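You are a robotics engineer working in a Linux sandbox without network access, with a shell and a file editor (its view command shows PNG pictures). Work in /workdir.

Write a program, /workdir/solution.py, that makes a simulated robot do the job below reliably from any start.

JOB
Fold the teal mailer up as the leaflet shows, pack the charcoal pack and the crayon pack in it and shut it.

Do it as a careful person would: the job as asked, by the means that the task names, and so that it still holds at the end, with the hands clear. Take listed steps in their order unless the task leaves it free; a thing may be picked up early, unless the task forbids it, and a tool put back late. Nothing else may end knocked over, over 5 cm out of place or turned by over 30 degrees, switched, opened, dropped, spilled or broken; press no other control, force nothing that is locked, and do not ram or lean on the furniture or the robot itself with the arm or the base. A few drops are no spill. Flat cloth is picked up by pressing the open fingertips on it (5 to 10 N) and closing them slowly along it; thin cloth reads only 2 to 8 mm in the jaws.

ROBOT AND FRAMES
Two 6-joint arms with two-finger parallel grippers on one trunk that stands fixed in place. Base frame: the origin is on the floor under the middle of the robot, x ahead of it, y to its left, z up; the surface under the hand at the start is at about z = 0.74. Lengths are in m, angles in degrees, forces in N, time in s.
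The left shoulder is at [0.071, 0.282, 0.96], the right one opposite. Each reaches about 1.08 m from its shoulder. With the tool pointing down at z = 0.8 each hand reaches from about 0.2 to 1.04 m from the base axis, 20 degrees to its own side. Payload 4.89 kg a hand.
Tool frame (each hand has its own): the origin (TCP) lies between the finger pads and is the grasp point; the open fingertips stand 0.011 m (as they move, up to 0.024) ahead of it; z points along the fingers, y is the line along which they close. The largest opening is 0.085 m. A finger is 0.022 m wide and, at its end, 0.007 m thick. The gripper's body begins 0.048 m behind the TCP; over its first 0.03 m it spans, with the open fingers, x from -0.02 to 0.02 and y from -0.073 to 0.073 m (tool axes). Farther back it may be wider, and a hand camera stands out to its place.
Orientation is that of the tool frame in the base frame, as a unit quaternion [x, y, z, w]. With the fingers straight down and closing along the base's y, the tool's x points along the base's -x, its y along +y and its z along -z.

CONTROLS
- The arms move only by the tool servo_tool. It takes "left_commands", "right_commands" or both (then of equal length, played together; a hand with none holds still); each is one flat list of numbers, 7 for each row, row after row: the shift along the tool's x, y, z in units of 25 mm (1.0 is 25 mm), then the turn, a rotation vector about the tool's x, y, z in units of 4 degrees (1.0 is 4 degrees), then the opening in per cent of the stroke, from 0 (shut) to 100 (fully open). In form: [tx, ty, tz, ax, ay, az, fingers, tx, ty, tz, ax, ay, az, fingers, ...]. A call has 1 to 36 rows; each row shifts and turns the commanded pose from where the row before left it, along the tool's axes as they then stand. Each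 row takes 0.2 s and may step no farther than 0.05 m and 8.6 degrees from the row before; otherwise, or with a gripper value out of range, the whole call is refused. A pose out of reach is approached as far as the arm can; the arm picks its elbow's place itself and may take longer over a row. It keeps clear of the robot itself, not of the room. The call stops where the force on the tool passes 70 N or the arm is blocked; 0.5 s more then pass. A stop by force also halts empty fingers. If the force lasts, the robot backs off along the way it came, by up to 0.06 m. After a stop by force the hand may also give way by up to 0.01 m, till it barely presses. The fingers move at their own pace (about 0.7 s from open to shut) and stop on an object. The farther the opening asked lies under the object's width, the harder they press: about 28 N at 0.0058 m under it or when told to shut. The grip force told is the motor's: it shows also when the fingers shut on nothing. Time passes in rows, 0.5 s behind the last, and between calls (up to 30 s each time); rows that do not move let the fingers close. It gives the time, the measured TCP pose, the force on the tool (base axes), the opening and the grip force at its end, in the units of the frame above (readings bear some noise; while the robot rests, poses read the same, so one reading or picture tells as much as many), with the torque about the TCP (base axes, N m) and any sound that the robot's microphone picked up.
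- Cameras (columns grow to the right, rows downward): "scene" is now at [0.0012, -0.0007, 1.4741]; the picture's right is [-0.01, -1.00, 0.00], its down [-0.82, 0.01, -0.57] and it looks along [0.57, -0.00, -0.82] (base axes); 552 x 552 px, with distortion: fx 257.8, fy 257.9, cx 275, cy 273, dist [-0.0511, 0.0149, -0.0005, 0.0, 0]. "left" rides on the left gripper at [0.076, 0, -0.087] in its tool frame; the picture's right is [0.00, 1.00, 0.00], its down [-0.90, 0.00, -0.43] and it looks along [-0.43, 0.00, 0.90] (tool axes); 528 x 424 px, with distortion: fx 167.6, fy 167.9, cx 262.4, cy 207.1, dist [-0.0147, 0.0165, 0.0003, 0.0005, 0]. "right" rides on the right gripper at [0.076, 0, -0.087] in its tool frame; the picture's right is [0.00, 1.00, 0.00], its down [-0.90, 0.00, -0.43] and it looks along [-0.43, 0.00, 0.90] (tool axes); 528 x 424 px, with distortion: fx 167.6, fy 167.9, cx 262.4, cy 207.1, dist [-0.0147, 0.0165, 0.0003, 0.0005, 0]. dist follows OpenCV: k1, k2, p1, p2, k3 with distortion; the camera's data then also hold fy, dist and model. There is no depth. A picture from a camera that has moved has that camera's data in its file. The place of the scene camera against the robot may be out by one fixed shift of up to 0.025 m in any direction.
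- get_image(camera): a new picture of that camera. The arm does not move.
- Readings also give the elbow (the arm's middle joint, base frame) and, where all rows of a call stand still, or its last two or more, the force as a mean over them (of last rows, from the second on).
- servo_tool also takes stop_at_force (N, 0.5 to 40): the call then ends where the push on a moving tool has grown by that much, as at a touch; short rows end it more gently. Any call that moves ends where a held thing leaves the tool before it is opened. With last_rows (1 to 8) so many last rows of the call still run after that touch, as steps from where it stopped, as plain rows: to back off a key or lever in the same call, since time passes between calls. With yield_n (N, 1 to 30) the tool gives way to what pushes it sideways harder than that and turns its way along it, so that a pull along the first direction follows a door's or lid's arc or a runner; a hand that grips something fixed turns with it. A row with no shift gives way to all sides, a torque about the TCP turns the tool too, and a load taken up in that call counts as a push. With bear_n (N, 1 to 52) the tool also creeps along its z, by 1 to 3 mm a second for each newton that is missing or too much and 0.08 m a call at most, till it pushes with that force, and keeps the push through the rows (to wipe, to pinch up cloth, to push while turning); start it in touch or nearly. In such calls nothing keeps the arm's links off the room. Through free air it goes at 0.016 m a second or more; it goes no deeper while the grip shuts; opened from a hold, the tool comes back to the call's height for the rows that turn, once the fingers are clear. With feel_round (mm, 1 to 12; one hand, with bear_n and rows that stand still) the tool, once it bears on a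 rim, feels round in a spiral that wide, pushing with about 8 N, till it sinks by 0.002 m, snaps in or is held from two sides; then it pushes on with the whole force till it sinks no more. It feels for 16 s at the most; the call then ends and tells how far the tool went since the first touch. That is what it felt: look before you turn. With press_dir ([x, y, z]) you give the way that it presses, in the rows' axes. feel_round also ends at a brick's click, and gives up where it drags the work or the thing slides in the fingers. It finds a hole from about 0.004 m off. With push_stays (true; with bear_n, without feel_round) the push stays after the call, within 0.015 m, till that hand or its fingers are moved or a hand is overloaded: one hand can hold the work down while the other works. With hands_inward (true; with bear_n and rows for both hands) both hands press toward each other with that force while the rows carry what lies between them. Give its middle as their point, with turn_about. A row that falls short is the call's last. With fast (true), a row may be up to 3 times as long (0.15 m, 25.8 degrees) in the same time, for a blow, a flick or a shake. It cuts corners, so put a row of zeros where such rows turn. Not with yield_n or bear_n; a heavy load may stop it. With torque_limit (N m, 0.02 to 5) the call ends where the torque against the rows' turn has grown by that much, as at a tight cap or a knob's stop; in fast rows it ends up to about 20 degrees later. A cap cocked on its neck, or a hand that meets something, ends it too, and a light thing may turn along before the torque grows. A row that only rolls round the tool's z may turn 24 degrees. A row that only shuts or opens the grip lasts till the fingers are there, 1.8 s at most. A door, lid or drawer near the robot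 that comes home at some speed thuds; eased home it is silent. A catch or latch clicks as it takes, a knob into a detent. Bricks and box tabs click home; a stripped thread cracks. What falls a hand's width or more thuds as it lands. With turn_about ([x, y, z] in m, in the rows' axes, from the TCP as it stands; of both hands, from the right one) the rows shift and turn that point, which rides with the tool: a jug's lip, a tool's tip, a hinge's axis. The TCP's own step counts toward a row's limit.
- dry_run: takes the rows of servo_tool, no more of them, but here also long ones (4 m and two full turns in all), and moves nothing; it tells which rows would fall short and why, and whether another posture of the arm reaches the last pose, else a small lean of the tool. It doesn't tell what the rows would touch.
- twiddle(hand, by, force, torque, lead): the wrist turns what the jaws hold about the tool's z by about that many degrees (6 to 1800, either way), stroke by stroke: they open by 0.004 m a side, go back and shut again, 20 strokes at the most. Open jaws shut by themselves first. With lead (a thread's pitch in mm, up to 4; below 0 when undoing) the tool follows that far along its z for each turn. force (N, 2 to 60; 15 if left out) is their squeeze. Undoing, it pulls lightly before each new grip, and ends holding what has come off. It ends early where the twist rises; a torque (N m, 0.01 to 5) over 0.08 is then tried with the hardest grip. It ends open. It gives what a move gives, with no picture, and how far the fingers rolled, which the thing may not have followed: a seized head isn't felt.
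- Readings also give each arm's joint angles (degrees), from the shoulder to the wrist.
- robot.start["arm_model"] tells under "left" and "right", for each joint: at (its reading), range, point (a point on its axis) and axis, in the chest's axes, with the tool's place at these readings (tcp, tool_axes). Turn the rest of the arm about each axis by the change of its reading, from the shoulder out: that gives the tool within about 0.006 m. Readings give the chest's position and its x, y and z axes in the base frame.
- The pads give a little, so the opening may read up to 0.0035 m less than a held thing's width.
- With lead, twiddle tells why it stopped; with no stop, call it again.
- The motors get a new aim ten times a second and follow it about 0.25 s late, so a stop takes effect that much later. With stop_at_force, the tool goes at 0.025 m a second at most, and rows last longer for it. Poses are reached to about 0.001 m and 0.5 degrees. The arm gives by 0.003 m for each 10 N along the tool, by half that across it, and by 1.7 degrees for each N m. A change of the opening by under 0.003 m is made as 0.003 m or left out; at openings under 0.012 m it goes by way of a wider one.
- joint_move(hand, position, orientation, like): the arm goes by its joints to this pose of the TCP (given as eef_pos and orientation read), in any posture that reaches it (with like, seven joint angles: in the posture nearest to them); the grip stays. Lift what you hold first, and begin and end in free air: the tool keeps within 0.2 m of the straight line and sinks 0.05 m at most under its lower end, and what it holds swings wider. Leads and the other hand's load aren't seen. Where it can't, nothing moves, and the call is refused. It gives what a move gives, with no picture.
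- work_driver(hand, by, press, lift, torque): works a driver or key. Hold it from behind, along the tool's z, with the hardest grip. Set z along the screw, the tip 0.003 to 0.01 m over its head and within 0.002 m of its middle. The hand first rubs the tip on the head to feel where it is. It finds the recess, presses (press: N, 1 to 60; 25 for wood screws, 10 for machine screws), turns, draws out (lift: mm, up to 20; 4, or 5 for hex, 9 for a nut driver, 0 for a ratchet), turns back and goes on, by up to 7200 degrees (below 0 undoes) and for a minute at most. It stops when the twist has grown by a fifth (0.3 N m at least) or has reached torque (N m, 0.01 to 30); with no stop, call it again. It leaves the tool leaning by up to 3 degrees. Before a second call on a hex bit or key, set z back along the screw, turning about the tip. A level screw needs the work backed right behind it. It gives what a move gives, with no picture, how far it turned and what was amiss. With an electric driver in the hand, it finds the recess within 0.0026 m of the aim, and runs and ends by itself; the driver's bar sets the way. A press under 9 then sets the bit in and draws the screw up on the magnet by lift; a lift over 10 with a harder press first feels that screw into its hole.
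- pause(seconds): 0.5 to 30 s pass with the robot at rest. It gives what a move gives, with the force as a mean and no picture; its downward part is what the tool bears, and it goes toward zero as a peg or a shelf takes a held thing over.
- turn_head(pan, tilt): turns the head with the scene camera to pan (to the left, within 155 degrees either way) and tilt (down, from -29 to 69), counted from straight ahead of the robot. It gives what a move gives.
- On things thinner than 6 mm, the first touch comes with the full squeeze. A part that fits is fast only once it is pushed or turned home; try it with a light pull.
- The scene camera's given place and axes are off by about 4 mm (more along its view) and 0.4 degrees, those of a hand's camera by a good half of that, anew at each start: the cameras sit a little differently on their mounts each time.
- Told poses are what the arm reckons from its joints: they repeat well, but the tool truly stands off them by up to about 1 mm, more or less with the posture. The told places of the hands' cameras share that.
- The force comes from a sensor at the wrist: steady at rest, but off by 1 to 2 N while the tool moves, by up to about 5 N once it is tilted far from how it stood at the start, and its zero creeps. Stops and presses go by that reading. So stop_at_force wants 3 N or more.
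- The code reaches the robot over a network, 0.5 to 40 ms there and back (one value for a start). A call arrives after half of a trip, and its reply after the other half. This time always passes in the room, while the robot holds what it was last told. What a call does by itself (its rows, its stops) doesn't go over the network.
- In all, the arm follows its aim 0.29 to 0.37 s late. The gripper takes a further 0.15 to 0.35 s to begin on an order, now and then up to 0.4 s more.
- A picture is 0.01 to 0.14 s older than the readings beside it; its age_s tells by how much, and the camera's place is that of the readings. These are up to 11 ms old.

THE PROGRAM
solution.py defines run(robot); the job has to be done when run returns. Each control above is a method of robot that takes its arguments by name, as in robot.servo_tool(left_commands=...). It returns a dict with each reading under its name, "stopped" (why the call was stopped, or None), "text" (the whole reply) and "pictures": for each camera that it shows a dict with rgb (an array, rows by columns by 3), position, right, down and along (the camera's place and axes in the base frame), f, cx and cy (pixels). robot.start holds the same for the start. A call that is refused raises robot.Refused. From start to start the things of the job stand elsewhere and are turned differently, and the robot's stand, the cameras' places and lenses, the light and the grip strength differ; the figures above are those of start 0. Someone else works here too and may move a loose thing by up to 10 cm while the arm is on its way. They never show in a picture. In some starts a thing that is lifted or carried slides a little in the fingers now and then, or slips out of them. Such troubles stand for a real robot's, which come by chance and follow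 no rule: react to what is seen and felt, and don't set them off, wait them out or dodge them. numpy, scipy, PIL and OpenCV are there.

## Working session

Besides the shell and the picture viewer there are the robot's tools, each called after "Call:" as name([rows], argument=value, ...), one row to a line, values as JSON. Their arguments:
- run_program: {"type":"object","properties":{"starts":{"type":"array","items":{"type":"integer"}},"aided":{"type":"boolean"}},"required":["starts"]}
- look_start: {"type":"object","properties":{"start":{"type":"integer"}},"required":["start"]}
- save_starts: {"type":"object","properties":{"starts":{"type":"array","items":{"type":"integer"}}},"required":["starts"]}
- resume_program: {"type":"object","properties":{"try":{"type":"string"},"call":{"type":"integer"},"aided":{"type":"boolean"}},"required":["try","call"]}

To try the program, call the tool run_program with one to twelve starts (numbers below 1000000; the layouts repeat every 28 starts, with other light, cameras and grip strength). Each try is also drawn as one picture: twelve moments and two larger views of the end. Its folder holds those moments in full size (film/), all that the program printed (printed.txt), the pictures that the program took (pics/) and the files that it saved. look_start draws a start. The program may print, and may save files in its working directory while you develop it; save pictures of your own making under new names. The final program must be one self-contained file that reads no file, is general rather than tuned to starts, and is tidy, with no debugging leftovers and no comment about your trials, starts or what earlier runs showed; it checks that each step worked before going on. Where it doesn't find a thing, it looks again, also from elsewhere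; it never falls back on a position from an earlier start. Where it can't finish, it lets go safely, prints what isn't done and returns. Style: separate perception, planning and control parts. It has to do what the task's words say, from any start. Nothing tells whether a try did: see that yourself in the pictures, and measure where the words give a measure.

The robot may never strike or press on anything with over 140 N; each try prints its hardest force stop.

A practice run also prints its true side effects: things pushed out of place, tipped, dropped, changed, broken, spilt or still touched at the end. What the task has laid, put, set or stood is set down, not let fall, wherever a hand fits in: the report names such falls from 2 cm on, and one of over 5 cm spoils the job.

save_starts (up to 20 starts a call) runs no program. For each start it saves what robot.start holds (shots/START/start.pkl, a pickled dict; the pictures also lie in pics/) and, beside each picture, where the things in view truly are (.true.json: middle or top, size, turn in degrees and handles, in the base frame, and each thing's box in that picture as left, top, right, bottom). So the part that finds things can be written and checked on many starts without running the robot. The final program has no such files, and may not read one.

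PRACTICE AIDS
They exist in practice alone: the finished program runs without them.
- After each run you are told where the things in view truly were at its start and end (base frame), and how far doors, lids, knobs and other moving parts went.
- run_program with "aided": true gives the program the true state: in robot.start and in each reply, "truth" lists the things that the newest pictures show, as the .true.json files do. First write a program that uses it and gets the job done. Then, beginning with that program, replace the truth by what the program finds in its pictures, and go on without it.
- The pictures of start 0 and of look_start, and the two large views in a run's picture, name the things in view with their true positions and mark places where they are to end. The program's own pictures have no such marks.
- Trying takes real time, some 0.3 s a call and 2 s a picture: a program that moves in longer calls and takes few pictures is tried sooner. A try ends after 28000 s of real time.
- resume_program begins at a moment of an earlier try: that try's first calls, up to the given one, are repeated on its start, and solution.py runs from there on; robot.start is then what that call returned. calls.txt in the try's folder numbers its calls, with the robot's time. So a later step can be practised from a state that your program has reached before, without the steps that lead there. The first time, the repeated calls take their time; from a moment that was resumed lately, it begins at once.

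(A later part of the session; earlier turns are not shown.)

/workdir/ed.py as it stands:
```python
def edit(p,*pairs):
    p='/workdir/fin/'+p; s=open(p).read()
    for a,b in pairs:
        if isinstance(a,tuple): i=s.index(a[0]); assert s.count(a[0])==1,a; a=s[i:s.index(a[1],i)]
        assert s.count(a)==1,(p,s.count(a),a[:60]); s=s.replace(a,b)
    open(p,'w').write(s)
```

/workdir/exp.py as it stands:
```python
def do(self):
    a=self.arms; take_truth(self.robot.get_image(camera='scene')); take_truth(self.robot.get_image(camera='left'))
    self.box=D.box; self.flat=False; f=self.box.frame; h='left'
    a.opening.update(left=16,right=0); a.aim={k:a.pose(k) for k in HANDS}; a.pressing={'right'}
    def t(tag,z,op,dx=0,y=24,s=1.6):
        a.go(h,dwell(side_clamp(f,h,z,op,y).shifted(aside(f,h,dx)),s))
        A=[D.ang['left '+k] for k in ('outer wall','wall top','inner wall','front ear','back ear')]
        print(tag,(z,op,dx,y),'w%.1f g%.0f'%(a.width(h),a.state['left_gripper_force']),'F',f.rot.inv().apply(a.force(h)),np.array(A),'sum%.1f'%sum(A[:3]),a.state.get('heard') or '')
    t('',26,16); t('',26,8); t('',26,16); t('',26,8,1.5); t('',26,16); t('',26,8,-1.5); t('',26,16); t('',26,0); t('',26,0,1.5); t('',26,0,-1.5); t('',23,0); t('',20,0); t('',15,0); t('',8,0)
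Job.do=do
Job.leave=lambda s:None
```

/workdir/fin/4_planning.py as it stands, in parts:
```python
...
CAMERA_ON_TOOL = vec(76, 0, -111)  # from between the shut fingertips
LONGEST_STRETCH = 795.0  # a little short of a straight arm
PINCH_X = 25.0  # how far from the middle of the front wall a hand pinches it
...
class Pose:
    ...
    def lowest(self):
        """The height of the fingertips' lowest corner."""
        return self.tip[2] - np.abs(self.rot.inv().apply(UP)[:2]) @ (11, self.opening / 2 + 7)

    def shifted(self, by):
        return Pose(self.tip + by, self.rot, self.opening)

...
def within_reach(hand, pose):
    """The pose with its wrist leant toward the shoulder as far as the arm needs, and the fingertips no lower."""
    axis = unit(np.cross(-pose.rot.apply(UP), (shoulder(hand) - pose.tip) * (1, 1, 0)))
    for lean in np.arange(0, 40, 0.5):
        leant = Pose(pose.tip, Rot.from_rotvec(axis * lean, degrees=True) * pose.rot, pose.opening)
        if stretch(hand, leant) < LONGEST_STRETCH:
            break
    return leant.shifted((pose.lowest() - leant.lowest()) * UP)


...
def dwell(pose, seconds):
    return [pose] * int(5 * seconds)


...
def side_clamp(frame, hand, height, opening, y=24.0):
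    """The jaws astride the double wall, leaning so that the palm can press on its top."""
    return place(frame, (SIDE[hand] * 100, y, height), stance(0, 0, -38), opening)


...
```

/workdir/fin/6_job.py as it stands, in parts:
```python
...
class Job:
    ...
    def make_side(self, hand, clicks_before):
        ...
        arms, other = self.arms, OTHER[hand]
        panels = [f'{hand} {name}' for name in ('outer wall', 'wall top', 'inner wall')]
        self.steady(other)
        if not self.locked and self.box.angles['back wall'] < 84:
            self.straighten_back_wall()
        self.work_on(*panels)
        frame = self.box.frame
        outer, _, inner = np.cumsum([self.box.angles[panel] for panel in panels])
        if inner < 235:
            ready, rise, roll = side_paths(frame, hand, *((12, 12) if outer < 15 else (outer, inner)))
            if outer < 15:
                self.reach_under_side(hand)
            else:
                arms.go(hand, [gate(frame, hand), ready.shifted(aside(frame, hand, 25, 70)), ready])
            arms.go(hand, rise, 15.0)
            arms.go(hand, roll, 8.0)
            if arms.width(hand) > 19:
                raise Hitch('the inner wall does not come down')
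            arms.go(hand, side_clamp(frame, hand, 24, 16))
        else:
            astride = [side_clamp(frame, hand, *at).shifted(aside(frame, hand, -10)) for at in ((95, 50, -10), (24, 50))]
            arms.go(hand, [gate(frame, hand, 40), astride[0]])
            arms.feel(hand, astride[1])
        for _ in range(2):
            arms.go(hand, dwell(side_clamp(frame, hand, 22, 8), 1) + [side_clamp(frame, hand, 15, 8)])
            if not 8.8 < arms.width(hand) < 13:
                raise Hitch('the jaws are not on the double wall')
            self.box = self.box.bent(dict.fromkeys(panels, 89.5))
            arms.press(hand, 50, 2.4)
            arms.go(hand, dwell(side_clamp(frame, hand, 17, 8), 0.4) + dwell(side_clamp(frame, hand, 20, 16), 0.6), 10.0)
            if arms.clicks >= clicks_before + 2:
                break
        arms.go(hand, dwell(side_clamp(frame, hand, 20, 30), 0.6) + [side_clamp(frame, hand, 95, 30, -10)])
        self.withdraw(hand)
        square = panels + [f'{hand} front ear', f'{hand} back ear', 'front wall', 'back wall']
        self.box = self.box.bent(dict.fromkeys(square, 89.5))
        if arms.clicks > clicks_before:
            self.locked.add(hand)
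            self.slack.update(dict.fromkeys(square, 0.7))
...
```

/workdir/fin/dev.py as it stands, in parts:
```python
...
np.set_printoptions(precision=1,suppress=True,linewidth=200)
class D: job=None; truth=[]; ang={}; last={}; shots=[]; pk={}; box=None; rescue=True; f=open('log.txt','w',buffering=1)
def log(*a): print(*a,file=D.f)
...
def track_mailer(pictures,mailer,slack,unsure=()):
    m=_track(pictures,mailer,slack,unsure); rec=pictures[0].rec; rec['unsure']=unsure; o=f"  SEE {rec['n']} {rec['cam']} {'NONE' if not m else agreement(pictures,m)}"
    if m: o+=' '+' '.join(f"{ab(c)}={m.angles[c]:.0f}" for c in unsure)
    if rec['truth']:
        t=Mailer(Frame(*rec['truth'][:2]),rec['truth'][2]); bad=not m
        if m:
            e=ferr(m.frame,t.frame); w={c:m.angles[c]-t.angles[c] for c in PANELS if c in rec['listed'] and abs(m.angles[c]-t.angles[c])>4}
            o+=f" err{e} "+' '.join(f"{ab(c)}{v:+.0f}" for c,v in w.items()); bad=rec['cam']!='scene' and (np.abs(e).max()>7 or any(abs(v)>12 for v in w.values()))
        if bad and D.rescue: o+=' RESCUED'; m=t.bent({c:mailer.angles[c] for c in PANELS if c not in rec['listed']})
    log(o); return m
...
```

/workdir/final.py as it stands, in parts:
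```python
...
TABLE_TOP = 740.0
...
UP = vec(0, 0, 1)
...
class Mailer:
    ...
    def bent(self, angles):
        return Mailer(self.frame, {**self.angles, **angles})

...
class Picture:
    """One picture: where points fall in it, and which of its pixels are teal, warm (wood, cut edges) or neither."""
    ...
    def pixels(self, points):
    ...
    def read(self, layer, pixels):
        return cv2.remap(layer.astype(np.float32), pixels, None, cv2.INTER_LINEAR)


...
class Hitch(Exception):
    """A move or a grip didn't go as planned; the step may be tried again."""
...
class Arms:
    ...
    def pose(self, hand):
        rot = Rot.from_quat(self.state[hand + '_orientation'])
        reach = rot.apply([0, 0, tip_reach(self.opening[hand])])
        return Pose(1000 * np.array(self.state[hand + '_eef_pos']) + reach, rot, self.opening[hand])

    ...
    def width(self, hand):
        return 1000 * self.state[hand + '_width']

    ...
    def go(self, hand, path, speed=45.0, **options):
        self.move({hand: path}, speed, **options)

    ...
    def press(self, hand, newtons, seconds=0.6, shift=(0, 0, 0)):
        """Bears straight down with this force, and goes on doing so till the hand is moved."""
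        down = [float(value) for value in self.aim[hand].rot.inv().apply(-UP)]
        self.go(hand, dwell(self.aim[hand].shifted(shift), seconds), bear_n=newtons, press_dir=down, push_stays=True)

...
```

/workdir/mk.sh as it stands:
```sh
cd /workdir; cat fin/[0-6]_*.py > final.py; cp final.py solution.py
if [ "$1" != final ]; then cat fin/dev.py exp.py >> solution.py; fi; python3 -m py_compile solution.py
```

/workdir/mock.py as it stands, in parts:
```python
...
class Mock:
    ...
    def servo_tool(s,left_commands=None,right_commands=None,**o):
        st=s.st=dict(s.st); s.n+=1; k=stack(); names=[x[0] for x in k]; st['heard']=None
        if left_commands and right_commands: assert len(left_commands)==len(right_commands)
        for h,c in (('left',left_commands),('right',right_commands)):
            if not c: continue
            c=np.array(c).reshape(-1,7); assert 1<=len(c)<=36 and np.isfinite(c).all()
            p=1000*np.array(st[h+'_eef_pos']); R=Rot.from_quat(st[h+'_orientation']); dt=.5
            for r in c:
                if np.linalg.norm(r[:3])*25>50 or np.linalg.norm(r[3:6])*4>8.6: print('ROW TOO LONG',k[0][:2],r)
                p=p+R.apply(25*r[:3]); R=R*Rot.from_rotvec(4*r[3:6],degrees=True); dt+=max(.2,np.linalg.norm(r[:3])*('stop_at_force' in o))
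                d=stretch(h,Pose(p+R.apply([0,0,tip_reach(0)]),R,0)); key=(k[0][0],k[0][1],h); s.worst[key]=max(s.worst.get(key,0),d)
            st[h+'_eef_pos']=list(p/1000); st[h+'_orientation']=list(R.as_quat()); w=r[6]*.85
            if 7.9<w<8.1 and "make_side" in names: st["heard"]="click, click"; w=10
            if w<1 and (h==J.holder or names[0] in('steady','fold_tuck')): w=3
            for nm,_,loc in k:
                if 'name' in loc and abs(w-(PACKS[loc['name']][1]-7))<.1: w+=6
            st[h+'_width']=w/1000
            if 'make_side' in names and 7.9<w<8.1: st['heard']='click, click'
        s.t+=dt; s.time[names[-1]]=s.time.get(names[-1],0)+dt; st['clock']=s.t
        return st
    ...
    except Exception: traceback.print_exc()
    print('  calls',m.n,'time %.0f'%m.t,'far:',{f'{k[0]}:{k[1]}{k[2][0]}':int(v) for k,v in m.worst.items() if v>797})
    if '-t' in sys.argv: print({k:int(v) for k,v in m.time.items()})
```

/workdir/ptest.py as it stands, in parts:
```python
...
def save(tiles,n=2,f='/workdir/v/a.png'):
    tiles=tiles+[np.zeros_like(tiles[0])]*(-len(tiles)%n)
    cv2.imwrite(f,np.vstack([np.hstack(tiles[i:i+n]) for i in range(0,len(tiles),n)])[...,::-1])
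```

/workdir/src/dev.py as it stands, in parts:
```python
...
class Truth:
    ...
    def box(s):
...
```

```bash
cd /workdir && : > exp.py && cat > /tmp/e.py <<'EOF'
exec(open('ed.py').read())
edit('6_job.py',
('        if inner < 235:\n','        if outer < 78:\n'),
(('            arms.go(hand, dwell(side_clamp(frame, hand, 22, 8), 1)','            if arms.clicks >= clicks_before + 2'),
'''            arms.go(hand, dwell(side_clamp(frame, hand, 24, 0), 1.2) + [side_clamp(frame, hand, 17, 0)])
            if not 7.5 < arms.width(hand) < 13:
                raise Hitch('the jaws are not on the double wall')
            self.box = self.box.bent(dict.fromkeys(panels, 89.5))
            arms.press(hand, 50, 2.4)
            arms.go(hand, dwell(side_clamp(frame, hand, 15, 18), 1) + [side_clamp(frame, hand, 22, 18)], 10.0)
'''))
edit('4_planning.py',
('LONGEST_STRETCH = 795.0','LONGEST_STRETCH = 803.0'),
('''as far as the arm needs, and the fingertips no lower."""''','''as far as the arm needs, and the fingers kept off the table."""'''),
('''    return leant.shifted((pose.lowest() - leant.lowest()) * UP)''','''    return leant.shifted(max(0, min(pose.lowest(), TABLE_TOP + 2) - leant.lowest()) * UP)'''))
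s=open('fin/dev.py').read().replace('rescue=True','rescue=False').replace("if bad and D.rescue: o+=' RESCUED';","if bad: o+=' BAD'\n        if bad and D.rescue: o+=' RESCUED';"); open('fin/dev.py','w').write(s)
s=open('mock.py').read().replace('if v>797','if v>805').replace('''            if 7.9<w<8.1 and "make_side" in names: st["heard"]="click, click"; w=10\n''','''            if w<1 and names[0]=="make_side" or names[:2]==['lock_side','make_side'] and w<1: w=10; st["heard"]="click, click" if 'bear_n' in o else None\n''')
open('mock.py','w').write(s)
EOF
python3 /tmp/e.py && bash mk.sh && python3 mock.py 23
```

```text
start 23 The mailer is folded, packed and shut.
  calls 257 time 515 far: {}
```

Call:
run_program(starts=[2,4,5,6,7,8,10,11], aided=true)

```text
start 2: the program ran to its end; ended at 597 s after 268 calls; force stops 0; side effects: none; picture: runs/057_start2/film.png
truly, at the start (base frame, m): teal mailer middle [0.624, 0.071, 0.741], turned -57.0 degrees; charcoal pack middle [0.79, 0.397, 0.748], turned 35.0 degrees; teal mailer inside top [0.627, 0.074, 0.743], turned -57.0 degrees; crayon pack middle [0.74, -0.225, 0.748], turned 50.0 degrees; teal mailer right front ear middle [0.62, -0.078, 0.741], turned to -0.0 degrees (shut 90.0, open 0.0); teal mailer right wall top middle [0.716, -0.071, 0.741], turned to 0.0 degrees (shut 90.0, open 0.0); teal mailer right outer wall middle [0.697, -0.042, 0.741], turned to -0.0 degrees (shut 90.0, open 0.0); teal mailer right inner wall middle [0.734, -0.1, 0.741], turned to 0.0 degrees (shut 90.0, open 0.0); teal mailer front wall middle [0.552, 0.025, 0.741], turned to 0.0 degrees (shut 90.0, open 0.0); teal mailer left lid wing middle [0.704, 0.26, 0.741], turned to 0.0 degrees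 (shut 90.0, open 0.0); teal mailer left back ear middle [0.627, 0.221, 0.741], turned to 0.0 degrees (shut 90.0, open 0.0); teal mailer right back ear middle [0.762, 0.013, 0.741], turned to 0.0 degrees (shut 90.0, open 0.0); teal mailer left inner wall middle [0.513, 0.243, 0.741], turned to 0.0 degrees (shut 90.0, open 0.0); teal mailer left wall top middle [0.532, 0.214, 0.741], turned to 0.0 degrees (shut 90.0, open 0.0); teal mailer left outer wall middle [0.551, 0.185, 0.741], turned to -0.0 degrees (shut 90.0, open 0.0); teal mailer back wall middle [0.696, 0.118, 0.741], turned to -0.0 degrees (shut 90.0, open 0.0)
truly, at the end (base frame, m): teal mailer middle [0.611, -0.001, 0.741], turned -91.0 degrees; charcoal pack middle [0.611, -0.002, 0.751], turned -90.0 degrees; teal mailer inside top [0.615, -0.001, 0.743], turned -91.0 degrees; crayon pack middle [0.609, -0.003, 0.768], turned 89.0 degrees; teal mailer right wall top middle [0.61, -0.101, 0.804], turned to 93.6 degrees (shut 90.0, open 0.0); teal mailer left wall top middle [0.612, 0.099, 0.804], turned to 93.2 degrees (shut 90.0, open 0.0); teal mailer right back ear middle [0.639, -0.101, 0.771], turned to 89.5 degrees (shut 90.0, open 0.0); teal mailer left outer wall middle [0.612, 0.103, 0.773], turned to 89.6 degrees (shut 90.0, open 0.0); teal mailer right outer wall middle [0.61, -0.105, 0.773], turned to 89.6 degrees (shut 90.0, open 0.0); teal mailer right lid wing middle [0.611, -0.092, 0.779], turned to 93.2 degrees (shut 90.0, open 0.0); teal mailer left lid wing middle [0.613, 0.089, 0.779], turned to 94.4 degrees (shut 90.0, open 0.0); teal mailer left inner wall middle [0.612, 0.095, 0.773], turned to 86.1 degrees (shut 90.0, open 0.0); teal mailer right inner wall middle [0.61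, -0.097, 0.773], turned to 85.7 degrees (shut 90.0, open 0.0); teal mailer right front ear middle [0.579, -0.101, 0.772], turned to 89.5 degrees (shut 90.0, open 0.0); teal mailer lid middle [0.611, -0.001, 0.802], turned to 91.3 degrees (shut 90.0, open 0.0); teal mailer back wall middle [0.664, -0.002, 0.773], turned to 91.2 degrees (shut 90.0, open 0.0)
truly, parts that move: teal mailer right front ear turns from 90 (shut) to 0 (open) degrees: -0 at the start, -4.9 to 148.5 on the way, 89.5 at the end; teal mailer right wall top turns from 90 (shut) to 0 (open) degrees: 0 at the start, 0 to 94.7 on the way, 93.6 at the end; teal mailer right outer wall turns from 90 (shut) to 0 (open) degrees: -0 at the start, -0 to 90 on the way, 89.6 at the end; teal mailer right inner wall turns from 90 (shut) to 0 (open) degrees: 0 at the start, 0 to 110 on the way, 85.7 at the end; teal mailer front wall turns from 90 (shut) to 0 (open) degrees: 0 at the start, -3 to 137.3 on the way, 89.2 at the end; teal mailer left lid wing turns from 90 (shut) to 0 (open) degrees: 0 at the start, 0 to 163.2 on the way, 94.4 at the end; teal mailer left back ear turns from 90 (shut) to 0 (open) degrees: 0 at the start, -36.9 to 145 on the way, 89.5 at the end; teal mailer right back ear turns from 90 (shut) to 0 (open) degrees: 0 at the start, -36.9 to 148.6 on the way, 89.5 at the end
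The mailer is folded, packed and shut.

start 4: the program ran to its end; ended at 579 s after 261 calls; force stops 0; side effects: none; picture: runs/057_start4/film.png
truly, at the start (base frame, m): teal mailer middle [0.594, 0.039, 0.741], turned -58.0 degrees; charcoal pack middle [0.676, 0.392, 0.748], turned 90.0 degrees; teal mailer inside top [0.597, 0.041, 0.743], turned -58.0 degrees; crayon pack middle [0.793, -0.286, 0.748], turned -63.0 degrees; teal mailer left back ear middle [0.598, 0.189, 0.741], turned to 0.0 degrees (shut 90.0, open 0.0); teal mailer left lid wing middle [0.675, 0.227, 0.741], turned to 0.0 degrees (shut 90.0, open 0.0); teal mailer right front ear middle [0.589, -0.111, 0.741], turned to -0.0 degrees (shut 90.0, open 0.0); teal mailer right inner wall middle [0.703, -0.133, 0.741], turned to 0.0 degrees (shut 90.0, open 0.0); teal mailer left inner wall middle [0.484, 0.211, 0.741], turned to 0.0 degrees (shut 90.0, open 0.0); teal mailer right wall top middle [0.685, -0.104, 0.741], turned to 0.0 degrees (shut 90.0, open 0.0); teal mailer left wall top middle [0.503, 0.182, 0.741], turned to 0.0 degrees (shut 90.0, open 0.0); teal mailer right outer wall middle [0.666, -0.075, 0.741], turned to -0.0 degrees (shut 90.0, open 0.0); teal mailer left outer wall middle [0.521, 0.153, 0.741], turned to -0.0 degrees (shut 90.0, open 0.0); teal mailer right back ear middle [0.731, -0.02, 0.741], turned to 0.0 degrees (shut 90.0, open 0.0); teal mailer front wall middle [0.522, -0.007, 0.741], turned to 0.0 degrees (shut 90.0, open 0.0); teal mailer lid middle [0.737, 0.13, 0.741], turned to -0.0 degrees (shut 90.0, open 0.0)
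truly, at the end (base frame, m): teal mailer middle [0.57, 0.005, 0.741], turned -85.0 degrees; charcoal pack middle [0.569, 0.005, 0.751], turned 95.0 degrees; teal mailer inside top [0.574, 0.006, 0.743], turned -85.0 degrees; crayon pack middle [0.573, 0.005, 0.768], turned 96.0 degrees; teal mailer right wall top middle [0.578, -0.095, 0.805], turned to 87.7 degrees (shut 90.0, open 0.0); teal mailer left wall top middle [0.561, 0.105, 0.804], turned to 93.0 degrees (shut 90.0, open 0.0); teal mailer right outer wall middle [0.578, -0.098, 0.773], turned to 89.6 degrees (shut 90.0, open 0.0); teal mailer right back ear middle [0.607, -0.092, 0.771], turned to 89.5 degrees (shut 90.0, open 0.0); teal mailer left outer wall middle [0.561, 0.108, 0.773], turned to 89.6 degrees (shut 90.0, open 0.0); teal mailer right lid wing middle [0.578, -0.085, 0.779], turned to 93.0 degrees (shut 90.0, open 0.0); teal mailer right inner wall middle [0.578, -0.091, 0.774], turned to 91.7 degrees (shut 90.0, open 0.0); teal mailer left lid wing middle [0.563, 0.095, 0.779], turned to 95.6 degrees (shut 90.0, open 0.0); teal mailer left inner wall middle [0.562, 0.101, 0.773], turned to 86.3 degrees (shut 90.0, open 0.0); teal mailer right front ear middle [0.547, -0.097, 0.772], turned to 89.5 degrees (shut 90.0, open 0.0); teal mailer lid middle [0.57, 0.005, 0.802], turned to 91.3 degrees (shut 90.0, open 0.0); teal mailer back wall middle [0.623, 0.01, 0.773], turned to 91.2 degrees (shut 90.0, open 0.0)
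truly, parts that move: teal mailer left back ear turns from 90 (shut) to 0 (open) degrees: 0 at the start, -33 to 146.6 on the way, 89.5 at the end; teal mailer left lid wing turns from 90 (shut) to 0 (open) degrees: 0 at the start, 0 to 166.8 on the way, 95.6 at the end; teal mailer right front ear turns from 90 (shut) to 0 (open) degrees: -0 at the start, -4.7 to 150.9 on the way, 89.5 at the end; teal mailer right inner wall turns from 90 (shut) to 0 (open) degrees: 0 at the start, 0 to 110.6 on the way, 91.7 at the end; teal mailer left inner wall turns from 90 (shut) to 0 (open) degrees: 0 at the start, 0 to 109.6 on the way, 86.3 at the end; teal mailer right wall top turns from 90 (shut) to 0 (open) degrees: 0 at the start, 0 to 88.5 on the way, 87.7 at the end; teal mailer left wall top turns from 90 (shut) to 0 (open) degrees: 0 at the start, 0 to 99 on the way, 93 at the end; teal mailer right outer wall turns from 90 (shut) to 0 (open) degrees: -0 at the start, -0 to 90 on the way, 89.6 at the end
The mailer is folded, packed and shut.

start 5: the program ran to its end; ended at 588 s after 268 calls; force stops 0; side effects: none; picture: runs/057_start5/film.png
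truly, at the start (base frame, m): teal mailer middle [0.565, 0.088, 0.741], turned -112.0 degrees; charcoal pack middle [0.514, 0.426, 0.748], turned -49.0 degrees; teal mailer inside top [0.568, 0.087, 0.743], turned -112.0 degrees; crayon pack middle [0.541, -0.288, 0.748], turned 161.0 degrees; teal mailer right lid wing middle [0.68, -0.081, 0.741], turned to 0.0 degrees (shut 90.0, open 0.0); teal mailer right back ear middle [0.597, -0.058, 0.741], turned to 0.0 degrees (shut 90.0, open 0.0); teal mailer left front ear middle [0.532, 0.234, 0.741], turned to -0.0 degrees (shut 90.0, open 0.0); teal mailer lid middle [0.722, 0.026, 0.741], turned to -0.0 degrees (shut 90.0, open 0.0); teal mailer right inner wall middle [0.49, -0.101, 0.741], turned to 0.0 degrees (shut 90.0, open 0.0); teal mailer right wall top middle [0.502, -0.07, 0.741], turned to 0.0 degrees (shut 90.0, open 0.0); teal mailer tuck flap middle [0.797, -0.004, 0.741], turned to -0.0 degrees (shut 90.0, open 0.0); teal mailer right outer wall middle [0.515, -0.037, 0.741], turned to -0.0 degrees (shut 90.0, open 0.0); teal mailer left inner wall middle [0.64, 0.278, 0.741], turned to 0.0 degrees (shut 90.0, open 0.0); teal mailer left wall top middle [0.627, 0.246, 0.741], turned to 0.0 degrees (shut 90.0, open 0.0); teal mailer back wall middle [0.644, 0.057, 0.741], turned to -0.0 degrees (shut 90.0, open 0.0); teal mailer left outer wall middle [0.614, 0.214, 0.741], turned to -0.0 degrees (shut 90.0, open 0.0)
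truly, at the end (base frame, m): teal mailer middle [0.556, 0.003, 0.741], turned -88.0 degrees; charcoal pack middle [0.555, 0.0, 0.751], turned -88.0 degrees; teal mailer inside top [0.56, 0.003, 0.743], turned -88.0 degrees; teal mailer right wall top middle [0.559, -0.098, 0.804], turned to 93.0 degrees (shut 90.0, open 0.0); teal mailer left wall top middle [0.553, 0.103, 0.804], turned to 93.4 degrees (shut 90.0, open 0.0); teal mailer right outer wall middle [0.559, -0.101, 0.773], turned to 89.6 degrees (shut 90.0, open 0.0); teal mailer right back ear middle [0.588, -0.097, 0.771], turned to 89.5 degrees (shut 90.0, open 0.0); teal mailer left outer wall middle [0.553, 0.106, 0.773], turned to 89.6 degrees (shut 90.0, open 0.0); teal mailer right lid wing middle [0.559, -0.088, 0.779], turned to 92.8 degrees (shut 90.0, open 0.0); teal mailer right inner wall middle [0.558, -0.094, 0.773], turned to 86.3 degrees (shut 90.0, open 0.0); teal mailer left lid wing middle [0.554, 0.093, 0.779], turned to 93.7 degrees (shut 90.0, open 0.0); teal mailer left inner wall middle [0.553, 0.099, 0.773], turned to 86.0 degrees (shut 90.0, open 0.0); teal mailer right front ear middle [0.528, -0.098, 0.772], turned to 89.5 degrees (shut 90.0, open 0.0); teal mailer lid middle [0.556, 0.003, 0.802], turned to 91.3 degrees (shut 90.0, open 0.0); teal mailer back wall middle [0.609, 0.004, 0.773], turned to 91.2 degrees (shut 90.0, open 0.0); teal mailer tuck flap middle [0.504, 0.001, 0.772], turned to 88.3 degrees (shut 90.0, open 0.0)
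truly, parts that move: teal mailer right lid wing turns from 90 (shut) to 0 (open) degrees: 0 at the start, 0 to 160.5 on the way, 92.8 at the end; teal mailer right back ear turns from 90 (shut) to 0 (open) degrees: 0 at the start, -36.4 to 146.8 on the way, 89.5 at the end; teal mailer left front ear turns from 90 (shut) to 0 (open) degrees: -0 at the start, -5.9 to 144.6 on the way, 89.5 at the end; teal mailer lid turns from 90 (shut) to 0 (open) degrees: -0 at the start, -65.3 to 91.4 on the way, 91.3 at the end; teal mailer right inner wall turns from 90 (shut) to 0 (open) degrees: 0 at the start, 0 to 110.6 on the way, 86.3 at the end; teal mailer right wall top turns from 90 (shut) to 0 (open) degrees: 0 at the start, 0 to 94.9 on the way, 93 at the end; teal mailer tuck flap turns from 90 (shut) to 0 (open) degrees: -0 at the start, -0 to 131.3 on the way, 88.3 at the end; teal mailer right outer wall turns from 90 (shut) to 0 (open) degrees: -0 at the start, -0 to 90 on the way, 89.6 at the end
The mailer is folded, packed and shut.

start 6: the program ran to its end; ended at 731 s after 390 calls; force stops 0; side effects: none; picture: runs/057_start6/film.png
truly, at the start (base frame, m): teal mailer middle [0.707, 0.002, 0.741], turned -113.0 degrees; charcoal pack middle [0.747, 0.355, 0.748], turned -131.0 degrees; teal mailer inside top [0.711, 0.0, 0.743], turned -113.0 degrees; crayon pack middle [0.665, -0.341, 0.748], turned -179.0 degrees; teal mailer right inner wall middle [0.628, -0.186, 0.741], turned to 0.0 degrees (shut 90.0, open 0.0); teal mailer right lid wing middle [0.819, -0.17, 0.741], turned to 0.0 degrees (shut 90.0, open 0.0); teal mailer right back ear middle [0.736, -0.145, 0.741], turned to 0.0 degrees (shut 90.0, open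 0.0); teal mailer right wall top middle [0.641, -0.155, 0.741], turned to 0.0 degrees (shut 90.0, open 0.0); teal mailer right outer wall middle [0.655, -0.123, 0.741], turned to -0.0 degrees (shut 90.0, open 0.0); teal mailer left front ear middle [0.677, 0.148, 0.741], turned to -0.0 degrees (shut 90.0, open 0.0); teal mailer right front ear middle [0.581, -0.08, 0.741], turned to -0.0 degrees (shut 90.0, open 0.0); teal mailer front wall middle [0.628, 0.035, 0.741], turned to 0.0 degrees (shut 90.0, open 0.0); teal mailer lid middle [0.863, -0.064, 0.741], turned to -0.0 degrees (shut 90.0, open 0.0); teal mailer back wall middle [0.786, -0.032, 0.741], turned to -0.0 degrees (shut 90.0, open 0.0); teal mailer tuck flap middle [0.937, -0.095, 0.741], turned to -0.0 degrees (shut 90.0, open 0.0); teal mailer left outer wall middle [0.759, 0.126, 0.741], turned to -0.0 degrees (shut 90.0, open 0.0)
truly, at the end (base frame, m): teal mailer middle [0.66, -0.003, 0.741], turned -91.0 degrees; charcoal pack middle [0.658, -0.003, 0.751], turned 89.0 degrees; teal mailer inside top [0.664, -0.003, 0.743], turned -91.0 degrees; crayon pack middle [0.665, -0.341, 0.748], turned -179.0 degrees; teal mailer right lid wing middle [0.726, -0.095, 0.861], turned to 92.4 degrees (shut 90.0, open 0.0); teal mailer right wall top middle [0.658, -0.103, 0.804], turned to 92.8 degrees (shut 90.0, open 0.0); teal mailer right outer wall middle [0.658, -0.106, 0.773], turned to 89.6 degrees (shut 90.0, open 0.0); teal mailer right inner wall middle [0.658, -0.099, 0.773], turned to 86.5 degrees (shut 90.0, open 0.0); teal mailer tuck flap middle [0.759, -0.004, 0.911], turned to 75.1 degrees (shut 90.0, open 0.0); teal mailer lid middle [0.746, -0.004, 0.847], turned to -35.3 degrees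 (shut 90.0, open 0.0); teal mailer back wall middle [0.714, -0.004, 0.773], turned to 88.9 degrees (shut 90.0, open 0.0); teal mailer front wall middle [0.605, -0.002, 0.773], turned to 89.0 degrees (shut 90.0, open 0.0); teal mailer left lid wing middle [0.729, 0.087, 0.861], turned to 93.2 degrees (shut 90.0, open 0.0); teal mailer left wall top middle [0.661, 0.097, 0.804], turned to 93.6 degrees (shut 90.0, open 0.0)
truly, parts that move: teal mailer right inner wall turns from 90 (shut) to 0 (open) degrees: 0 at the start, 0 to 109.9 on the way, 86.5 at the end; teal mailer right lid wing turns from 90 (shut) to 0 (open) degrees: 0 at the start, 0 to 159.7 on the way, 92.4 at the end; teal mailer right back ear turns from 90 (shut) to 0 (open) degrees: 0 at the start, -33.6 to 148.7 on the way, 89.5 at the end; teal mailer right wall top turns from 90 (shut) to 0 (open) degrees: 0 at the start, 0 to 94.5 on the way, 92.8 at the end; teal mailer right outer wall turns from 90 (shut) to 0 (open) degrees: -0 at the start, -0 to 90 on the way, 89.6 at the end; teal mailer left front ear turns from 90 (shut) to 0 (open) degrees: -0 at the start, -5.7 to 154.8 on the way, 89.5 at the end; teal mailer right front ear turns from 90 (shut) to 0 (open) degrees: -0 at the start, -5.7 to 150.5 on the way, 89.5 at the end; teal mailer front wall turns from 90 (shut) to 0 (open) degrees: 0 at the start, -3 to 137.7 on the way, 89 at the end
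the crayon pack is not in the mailer yet (it does not lie still); backing off
the crayon pack is not in the mailer yet (it does not lie still); backing off
the crayon pack is not in the mailer yet (it does not lie still); backing off
the crayon pack is not in the mailer yet (it does not lie still); backing off
the crayon pack is not in the mailer yet (it does not lie still); backing off
the crayon pack is not in the mailer yet (it does not lie still); backing off
Not done: the crayon pack is not in the mailer.

start 7: the program ran to its end; ended at 581 s after 262 calls; force stops 0; side effects: none; picture: runs/057_start7/film.png
truly, at the start (base frame, m): teal mailer middle [0.511, 0.014, 0.741], turned -82.0 degrees; charcoal pack middle [0.752, 0.243, 0.748], turned -69.0 degrees; teal mailer inside top [0.515, 0.014, 0.743], turned -82.0 degrees; crayon pack middle [0.649, -0.223, 0.748], turned -169.0 degrees; teal mailer right inner wall middle [0.539, -0.188, 0.741], turned to 0.0 degrees (shut 90.0, open 0.0); teal mailer left back ear middle [0.577, 0.148, 0.741], turned to 0.0 degrees (shut 90.0, open 0.0); teal mailer right wall top middle [0.535, -0.154, 0.741], turned to 0.0 degrees (shut 90.0, open 0.0); teal mailer left lid wing middle [0.663, 0.151, 0.741], turned to 0.0 degrees (shut 90.0, open 0.0); teal mailer left inner wall middle [0.483, 0.216, 0.741], turned to 0.0 degrees (shut 90.0, open 0.0); teal mailer left wall top middle [0.488, 0.182, 0.741], turned to 0.0 degrees (shut 90.0, open 0.0); teal mailer right back ear middle [0.612, -0.097, 0.741], turned to 0.0 degrees (shut 90.0, open 0.0); teal mailer right outer wall middle [0.53, -0.12, 0.741], turned to -0.0 degrees (shut 90.0, open 0.0); teal mailer left outer wall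 middle [0.493, 0.148, 0.741], turned to -0.0 degrees (shut 90.0, open 0.0); teal mailer right lid wing middle [0.695, -0.077, 0.741], turned to 0.0 degrees (shut 90.0, open 0.0); teal mailer right front ear middle [0.445, -0.12, 0.741], turned to -0.0 degrees (shut 90.0, open 0.0); teal mailer back wall middle [0.596, 0.026, 0.741], turned to -0.0 degrees (shut 90.0, open 0.0)
truly, at the end (base frame, m): teal mailer middle [0.548, 0.002, 0.741], turned -89.0 degrees; charcoal pack middle [0.547, -0.006, 0.751], turned -88.0 degrees; teal mailer inside top [0.552, 0.002, 0.743], turned -89.0 degrees; crayon pack middle [0.546, 0.0, 0.768], turned -88.0 degrees; teal mailer right wall top middle [0.55, -0.099, 0.804], turned to 91.4 degrees (shut 90.0, open 0.0); teal mailer left wall top middle [0.546, 0.102, 0.804], turned to 93.4 degrees (shut 90.0, open 0.0); teal mailer right back ear middle [0.579, -0.098, 0.771], turned to 89.5 degrees (shut 90.0, open 0.0); teal mailer right outer wall middle [0.55, -0.102, 0.773], turned to 89.6 degrees (shut 90.0, open 0.0); teal mailer left outer wall middle [0.546, 0.105, 0.773], turned to 89.6 degrees (shut 90.0, open 0.0); teal mailer right lid wing middle [0.551, -0.089, 0.779], turned to 93.7 degrees (shut 90.0, open 0.0); teal mailer left lid wing middle [0.547, 0.092, 0.779], turned to 93.0 degrees (shut 90.0, open 0.0); teal mailer right inner wall middle [0.55, -0.095, 0.773], turned to 88.0 degrees (shut 90.0, open 0.0); teal mailer left inner wall middle [0.546, 0.098, 0.773], turned to 86.0 degrees (shut 90.0, open 0.0); teal mailer right front ear middle [0.519, -0.099, 0.772], turned to 89.5 degrees (shut 90.0, open 0.0); teal mailer lid middle [0.548, 0.002, 0.802], turned to 91.3 degrees (shut 90.0, open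 0.0); teal mailer back wall middle [0.601, 0.003, 0.773], turned to 91.2 degrees (shut 90.0, open 0.0)
truly, parts that move: teal mailer right inner wall turns from 90 (shut) to 0 (open) degrees: 0 at the start, 0 to 109.8 on the way, 88 at the end; teal mailer left back ear turns from 90 (shut) to 0 (open) degrees: 0 at the start, -35.1 to 145.8 on the way, 89.5 at the end; teal mailer right wall top turns from 90 (shut) to 0 (open) degrees: 0 at the start, 0 to 92.1 on the way, 91.4 at the end; teal mailer left lid wing turns from 90 (shut) to 0 (open) degrees: 0 at the start, 0 to 160.7 on the way, 93 at the end; teal mailer left inner wall turns from 90 (shut) to 0 (open) degrees: 0 at the start, 0 to 110 on the way, 86 at the end; teal mailer left wall top turns from 90 (shut) to 0 (open) degrees: 0 at the start, 0 to 98.6 on the way, 93.4 at the end; teal mailer right back ear turns from 90 (shut) to 0 (open) degrees: 0 at the start, -35.1 to 147 on the way, 89.5 at the end; teal mailer right outer wall turns from 90 (shut) to 0 (open) degrees: -0 at the start, -0 to 90 on the way, 89.6 at the end
The mailer is folded, packed and shut.

start 8: the program ran to its end; ended at 620 s after 272 calls; force stops 0; side effects: none; picture: runs/057_start8/film.png
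truly, at the start (base frame, m): teal mailer middle [0.73, -0.007, 0.741], turned -64.0 degrees; charcoal pack middle [0.785, 0.309, 0.748], turned -27.0 degrees; teal mailer inside top [0.734, -0.005, 0.743], turned -64.0 degrees; crayon pack middle [0.863, -0.36, 0.748], turned -56.0 degrees; teal mailer left inner wall middle [0.642, 0.177, 0.741], turned to 0.0 degrees (shut 90.0, open 0.0); teal mailer left wall top middle [0.657, 0.146, 0.741], turned to 0.0 degrees (shut 90.0, open 0.0); teal mailer left back ear middle [0.752, 0.141, 0.741], turned to 0.0 degrees (shut 90.0, open 0.0); teal mailer left outer wall middle [0.672, 0.115, 0.741], turned to -0.0 degrees (shut 90.0, open 0.0); teal mailer left lid wing middle [0.833, 0.171, 0.741], turned to 0.0 degrees (shut 90.0, open 0.0); teal mailer left front ear middle [0.601, 0.068, 0.741], turned to -0.0 degrees (shut 90.0, open 0.0); teal mailer back wall middle [0.808, 0.03, 0.741], turned to -0.0 degrees (shut 90.0, open 0.0); teal mailer lid middle [0.883, 0.067, 0.741], turned to -0.0 degrees (shut 90.0, open 0.0); teal mailer front wall middle [0.654, -0.044, 0.741], turned to 0.0 degrees (shut 90.0, open 0.0); teal mailer tuck flap middle [0.955, 0.102, 0.741], turned to -0.0 degrees (shut 90.0, open 0.0)
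truly, at the end (base frame, m): teal mailer middle [0.664, 0.002, 0.741], turned -88.0 degrees; charcoal pack middle [0.663, 0.0, 0.751], turned -88.0 degrees; teal mailer inside top [0.668, 0.002, 0.743], turned -88.0 degrees; crayon pack middle [0.665, 0.001, 0.768], turned 92.0 degrees; teal mailer left wall top middle [0.66, 0.102, 0.804], turned to 93.2 degrees (shut 90.0, open 0.0); teal mailer right wall top middle [0.667, -0.098, 0.804], turned to 92.8 degrees (shut 90.0, open 0.0); teal mailer left outer wall middle [0.66, 0.106, 0.773], turned to 89.6 degrees (shut 90.0, open 0.0); teal mailer right outer wall middle [0.667, -0.101, 0.773], turned to 89.6 degrees (shut 90.0, open 0.0); teal mailer right back ear middle [0.696, -0.097, 0.771], turned to 89.5 degrees (shut 90.0, open 0.0); teal mailer left lid wing middle [0.662, 0.092, 0.779], turned to 94.6 degrees (shut 90.0, open 0.0); teal mailer left inner wall middle [0.66, 0.099, 0.773], turned to 86.1 degrees (shut 90.0, open 0.0); teal mailer right lid wing middle [0.668, -0.088, 0.779], turned to 93.0 degrees (shut 90.0, open 0.0); teal mailer right inner wall middle [0.667, -0.094, 0.773], turned to 86.6 degrees (shut 90.0, open 0.0); teal mailer right front ear middle [0.636, -0.099, 0.772], turned to 89.5 degrees (shut 90.0, open 0.0); teal mailer lid middle [0.664, 0.002, 0.802], turned to 91.5 degrees (shut 90.0, open 0.0); teal mailer back wall middle [0.717, 0.004, 0.773], turned to 91.0 degrees (shut 90.0, open 0.0)
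truly, parts that move: teal mailer left inner wall turns from 90 (shut) to 0 (open) degrees: 0 at the start, 0 to 109.5 on the way, 86.1 at the end; teal mailer left wall top turns from 90 (shut) to 0 (open) degrees: 0 at the start, 0 to 98.7 on the way, 93.2 at the end; teal mailer left back ear turns from 90 (shut) to 0 (open) degrees: 0 at the start, -33.9 to 147.1 on the way, 89.5 at the end; teal mailer left outer wall turns from 90 (shut) to 0 (open) degrees: -0 at the start, -0.2 to 90.1 on the way, 89.6 at the end; teal mailer left lid wing turns from 90 (shut) to 0 (open) degrees: 0 at the start, 0 to 163.6 on the way, 94.6 at the end; teal mailer left front ear turns from 90 (shut) to 0 (open) degrees: -0 at the start, -5.8 to 148.4 on the way, 89.5 at the end; teal mailer back wall turns from 90 (shut) to 0 (open) degrees: -0 at the start, -0.4 to 150.3 on the way, 91 at the end; teal mailer lid turns from 90 (shut) to 0 (open) degrees: -0 at the start, -65 to 91.5 on the way, 91.5 at the end
The mailer is folded, packed and shut.

start 10: the program ran to its end; ended at 598 s after 258 calls; force stops 0; side effects: none; picture: runs/057_start10/film.png
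truly, at the start (base frame, m): teal mailer middle [0.726, -0.094, 0.741], turned -68.0 degrees; charcoal pack middle [0.848, 0.218, 0.748], turned 162.0 degrees; teal mailer inside top [0.73, -0.092, 0.743], turned -68.0 degrees; crayon pack middle [0.874, -0.4, 0.748], turned 12.0 degrees
truly, at the end (base frame, m): teal mailer middle [0.663, -0.001, 0.741], turned -89.0 degrees; charcoal pack middle [0.662, -0.004, 0.751], turned 91.0 degrees; teal mailer inside top [0.667, -0.001, 0.743], turned -89.0 degrees; crayon pack middle [0.662, -0.006, 0.768], turned 91.0 degrees; teal mailer left wall top middle [0.661, 0.099, 0.804], turned to 93.6 degrees (shut 90.0, open 0.0); teal mailer right wall top middle [0.665, -0.101, 0.804], turned to 92.6 degrees (shut 90.0, open 0.0); teal mailer left outer wall middle [0.661, 0.102, 0.773], turned to 89.6 degrees (shut 90.0, open 0.0); teal mailer right back ear middle [0.694, -0.101, 0.771], turned to 89.5 degrees (shut 90.0, open 0.0); teal mailer right outer wall middle [0.665, -0.105, 0.773], turned to 89.6 degrees (shut 90.0, open 0.0); teal mailer left lid wing middle [0.662, 0.089, 0.779], turned to 94.3 degrees (shut 90.0, open 0.0); teal mailer left inner wall middle [0.661, 0.095, 0.773], turned to 85.7 degrees (shut 90.0, open 0.0); teal mailer right lid wing middle [0.666, -0.092, 0.779], turned to 93.5 degrees (shut 90.0, open 0.0); teal mailer right inner wall middle [0.665, -0.097, 0.773], turned to 86.7 degrees (shut 90.0, open 0.0); teal mailer right front ear middle [0.634, -0.102, 0.772], turned to 89.5 degrees (shut 90.0, open 0.0); teal mailer lid middle [0.663, -0.001, 0.802], turned to 91.3 degrees (shut 90.0, open 0.0); teal mailer back wall middle [0.716, 0.0, 0.773], turned to 91.1 degrees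 (shut 90.0, open 0.0)
truly, parts that move: teal mailer right outer wall turns from 90 (shut) to 0 (open) degrees: -0 at the start, -0 to 90 on the way, 89.6 at the end; teal mailer right wall top turns from 90 (shut) to 0 (open) degrees: 0 at the start, 0 to 93.3 on the way, 92.6 at the end; teal mailer right back ear turns from 90 (shut) to 0 (open) degrees: 0 at the start, -34.8 to 148.7 on the way, 89.5 at the end; teal mailer right inner wall turns from 90 (shut) to 0 (open) degrees: 0 at the start, 0 to 110.5 on the way, 86.7 at the end; teal mailer right front ear turns from 90 (shut) to 0 (open) degrees: -0 at the start, -6.4 to 151.8 on the way, 89.5 at the end; teal mailer right lid wing turns from 90 (shut) to 0 (open) degrees: 0 at the start, 0 to 161.5 on the way, 93.5 at the end; teal mailer back wall turns from 90 (shut) to 0 (open) degrees: -0 at the start, -0.4 to 150.6 on the way, 91.1 at the end; teal mailer front wall turns from 90 (shut) to 0 (open) degrees: 0 at the start, -3 to 138 on the way, 89.3 at the end
The mailer is folded, packed and shut.

start 11: the program ran to its end; ended at 588 s after 269 calls; force stops 0; side effects: none; picture: runs/057_start11/film.png
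truly, at the start (base frame, m): teal mailer middle [0.68, -0.049, 0.741], turned -103.0 degrees; charcoal pack middle [0.691, 0.317, 0.748], turned -9.0 degrees; teal mailer inside top [0.683, -0.05, 0.743], turned -103.0 degrees; crayon pack middle [0.765, -0.286, 0.748], turned 45.0 degrees; teal mailer left front ear middle [0.625, 0.09, 0.741], turned to -0.0 degrees (shut 90.0, open 0.0); teal mailer left inner wall middle [0.725, 0.15, 0.741], turned to 0.0 degrees (shut 90.0, open 0.0); teal mailer left wall top middle [0.717, 0.116, 0.741], turned to 0.0 degrees (shut 90.0, open 0.0); teal mailer left outer wall middle [0.71, 0.082, 0.741], turned to -0.0 degrees (shut 90.0, open 0.0); teal mailer front wall middle [0.596, -0.03, 0.741], turned to 0.0 degrees (shut 90.0, open 0.0); teal mailer left back ear middle [0.789, 0.053, 0.741], turned to 0.0 degrees (shut 90.0, open 0.0); teal mailer back wall middle [0.763, -0.068, 0.741], turned to -0.0 degrees (shut 90.0, open 0.0); teal mailer right front ear middle [0.57, -0.151, 0.741], turned to -0.0 degrees (shut 90.0, open 0.0); teal mailer left lid wing middle [0.871, 0.025, 0.741], turned to 0.0 degrees (shut 90.0, open 0.0); teal mailer right outer wall middle [0.65, -0.181, 0.741], turned to -0.0 degrees (shut 90.0, open 0.0)
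truly, at the end (base frame, m): teal mailer middle [0.671, -0.002, 0.741], turned -90.0 degrees; charcoal pack middle [0.672, -0.003, 0.751], turned -89.0 degrees; teal mailer inside top [0.675, -0.002, 0.743], turned -90.0 degrees; crayon pack middle [0.67, -0.003, 0.768], turned 90.0 degrees; teal mailer left wall top middle [0.67, 0.099, 0.804], turned to 93.6 degrees (shut 90.0, open 0.0); teal mailer right wall top middle [0.671, -0.102, 0.804], turned to 92.8 degrees (shut 90.0, open 0.0); teal mailer left outer wall middle [0.67, 0.102, 0.773], turned to 89.6 degrees (shut 90.0, open 0.0); teal mailer left lid wing middle [0.671, 0.089, 0.779], turned to 94.3 degrees (shut 90.0, open 0.0); teal mailer right back ear middle [0.701, -0.102, 0.771], turned to 89.5 degrees (shut 90.0, open 0.0); teal mailer right outer wall middle [0.671, -0.105, 0.773], turned to 89.6 degrees (shut 90.0, open 0.0); teal mailer left inner wall middle [0.67, 0.095, 0.773], turned to 85.8 degrees (shut 90.0, open 0.0); teal mailer right lid wing middle [0.672, -0.092, 0.779], turned to 93.6 degrees (shut 90.0, open 0.0); teal mailer right inner wall middle [0.671, -0.098, 0.773], turned to 86.6 degrees (shut 90.0, open 0.0); teal mailer right front ear middle [0.641, -0.102, 0.772], turned to 89.5 degrees (shut 90.0, open 0.0); teal mailer lid middle [0.671, -0.002, 0.802], turned to 91.3 degrees (shut 90.0, open 0.0); teal mailer back wall middle [0.724, -0.001, 0.773], turned to 91.2 degrees (shut 90.0, open 0.0)
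truly, parts that move: teal mailer left front ear turns from 90 (shut) to 0 (open) degrees: -0 at the start, -7.4 to 148.3 on the way, 89.5 at the end; teal mailer left inner wall turns from 90 (shut) to 0 (open) degrees: 0 at the start, 0 to 109.2 on the way, 85.8 at the end; teal mailer left wall top turns from 90 (shut) to 0 (open) degrees: 0 at the start, 0 to 98.7 on the way, 93.6 at the end; teal mailer left outer wall turns from 90 (shut) to 0 (open) degrees: -0 at the start, -0.1 to 90.4 on the way, 89.6 at the end; teal mailer front wall turns from 90 (shut) to 0 (open) degrees: 0 at the start, -3.2 to 138.5 on the way, 89.2 at the end; teal mailer left back ear turns from 90 (shut) to 0 (open) degrees: 0 at the start, -36 to 146.9 on the way, 89.5 at the end; teal mailer back wall turns from 90 (shut) to 0 (open) degrees: -0 at the start, -0.5 to 150.9 on the way, 91.2 at the end; teal mailer right front ear turns from 90 (shut) to 0 (open) degrees: -0 at the start, -7.4 to 151.9 on the way, 89.5 at the end
The mailer is folded, packed and shut.
```

```bash
cd /workdir; cp final.py backup_057.py; grep -c BAD runs/057_*/log.txt | tr '\n' ' '; grep PACK runs/057_start6/log.txt | head -8; cat > /tmp/p.py <<'EOF'
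exec(open('/workdir/ptest.py').read())
S=pickle.load(open('/workdir/runs/057_start6/shots.pkl','rb'))
c=[s for s in S if 'find' in s and s['cam']=='right'][0]; d=[s for s in S if 'find' in s and s['cam']=='scene'][-1]
tiles=[]
for s in (c,d):
    p=Picture(s['cam'],s['pic'],s['mount']); t=s['packs']['crayon pack']; u=p.pixels(np.array(t['centre'])*1000).astype(int)
    x,y=np.clip(u[0]-100,0,320),np.clip(u[1]-80,0,260); im=s['pic']['rgb']; m=np.dstack([p.orange*255,p.warm*120,p.teal*255]).astype(np.uint8)
    tiles+=[cv2.resize(i[y:y+160,x:x+200],None,fx=2.5,fy=2.5,interpolation=cv2.INTER_NEAREST) for i in (im,m)]
    print(s['cam'],[im[u[1]+a,u[0]+b].tolist() for a,b in ((0,0),(3,3),(-3,2),(0,70),(-60,0))])
save(tiles,2)
EOF
python3 /tmp/p.py
```

```text
runs/057_start10/log.txt:0 runs/057_start11/log.txt:0 runs/057_start2/log.txt:0 runs/057_start4/log.txt:0 runs/057_start5/log.txt:0 runs/057_start6/log.txt:0 runs/057_start7/log.txt:0 runs/057_start8/log.txt:0   PACK 2 ch scene None
  PACK 7 ch scene None
  PACK 9 ch scene None
  PACK 11 ch scene [ 7.1 -0.5 -5. ]
  PACK 2 cr scene [  66.8 -872.3   89. ]
  PACK 214 ch left [ 1.4 -0.1 -1. ]
  PACK 229 ch left [-0.6  0.2 -0.3]
  PACK 231 cr left None
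right [[221, 142, 84], [212, 123, 62], [227, 152, 96], [166, 114, 72], [158, 109, 71]]
scene [[223, 94, 20], [241, 129, 60], [255, 142, 70], [51, 37, 24], [154, 91, 49]]
```

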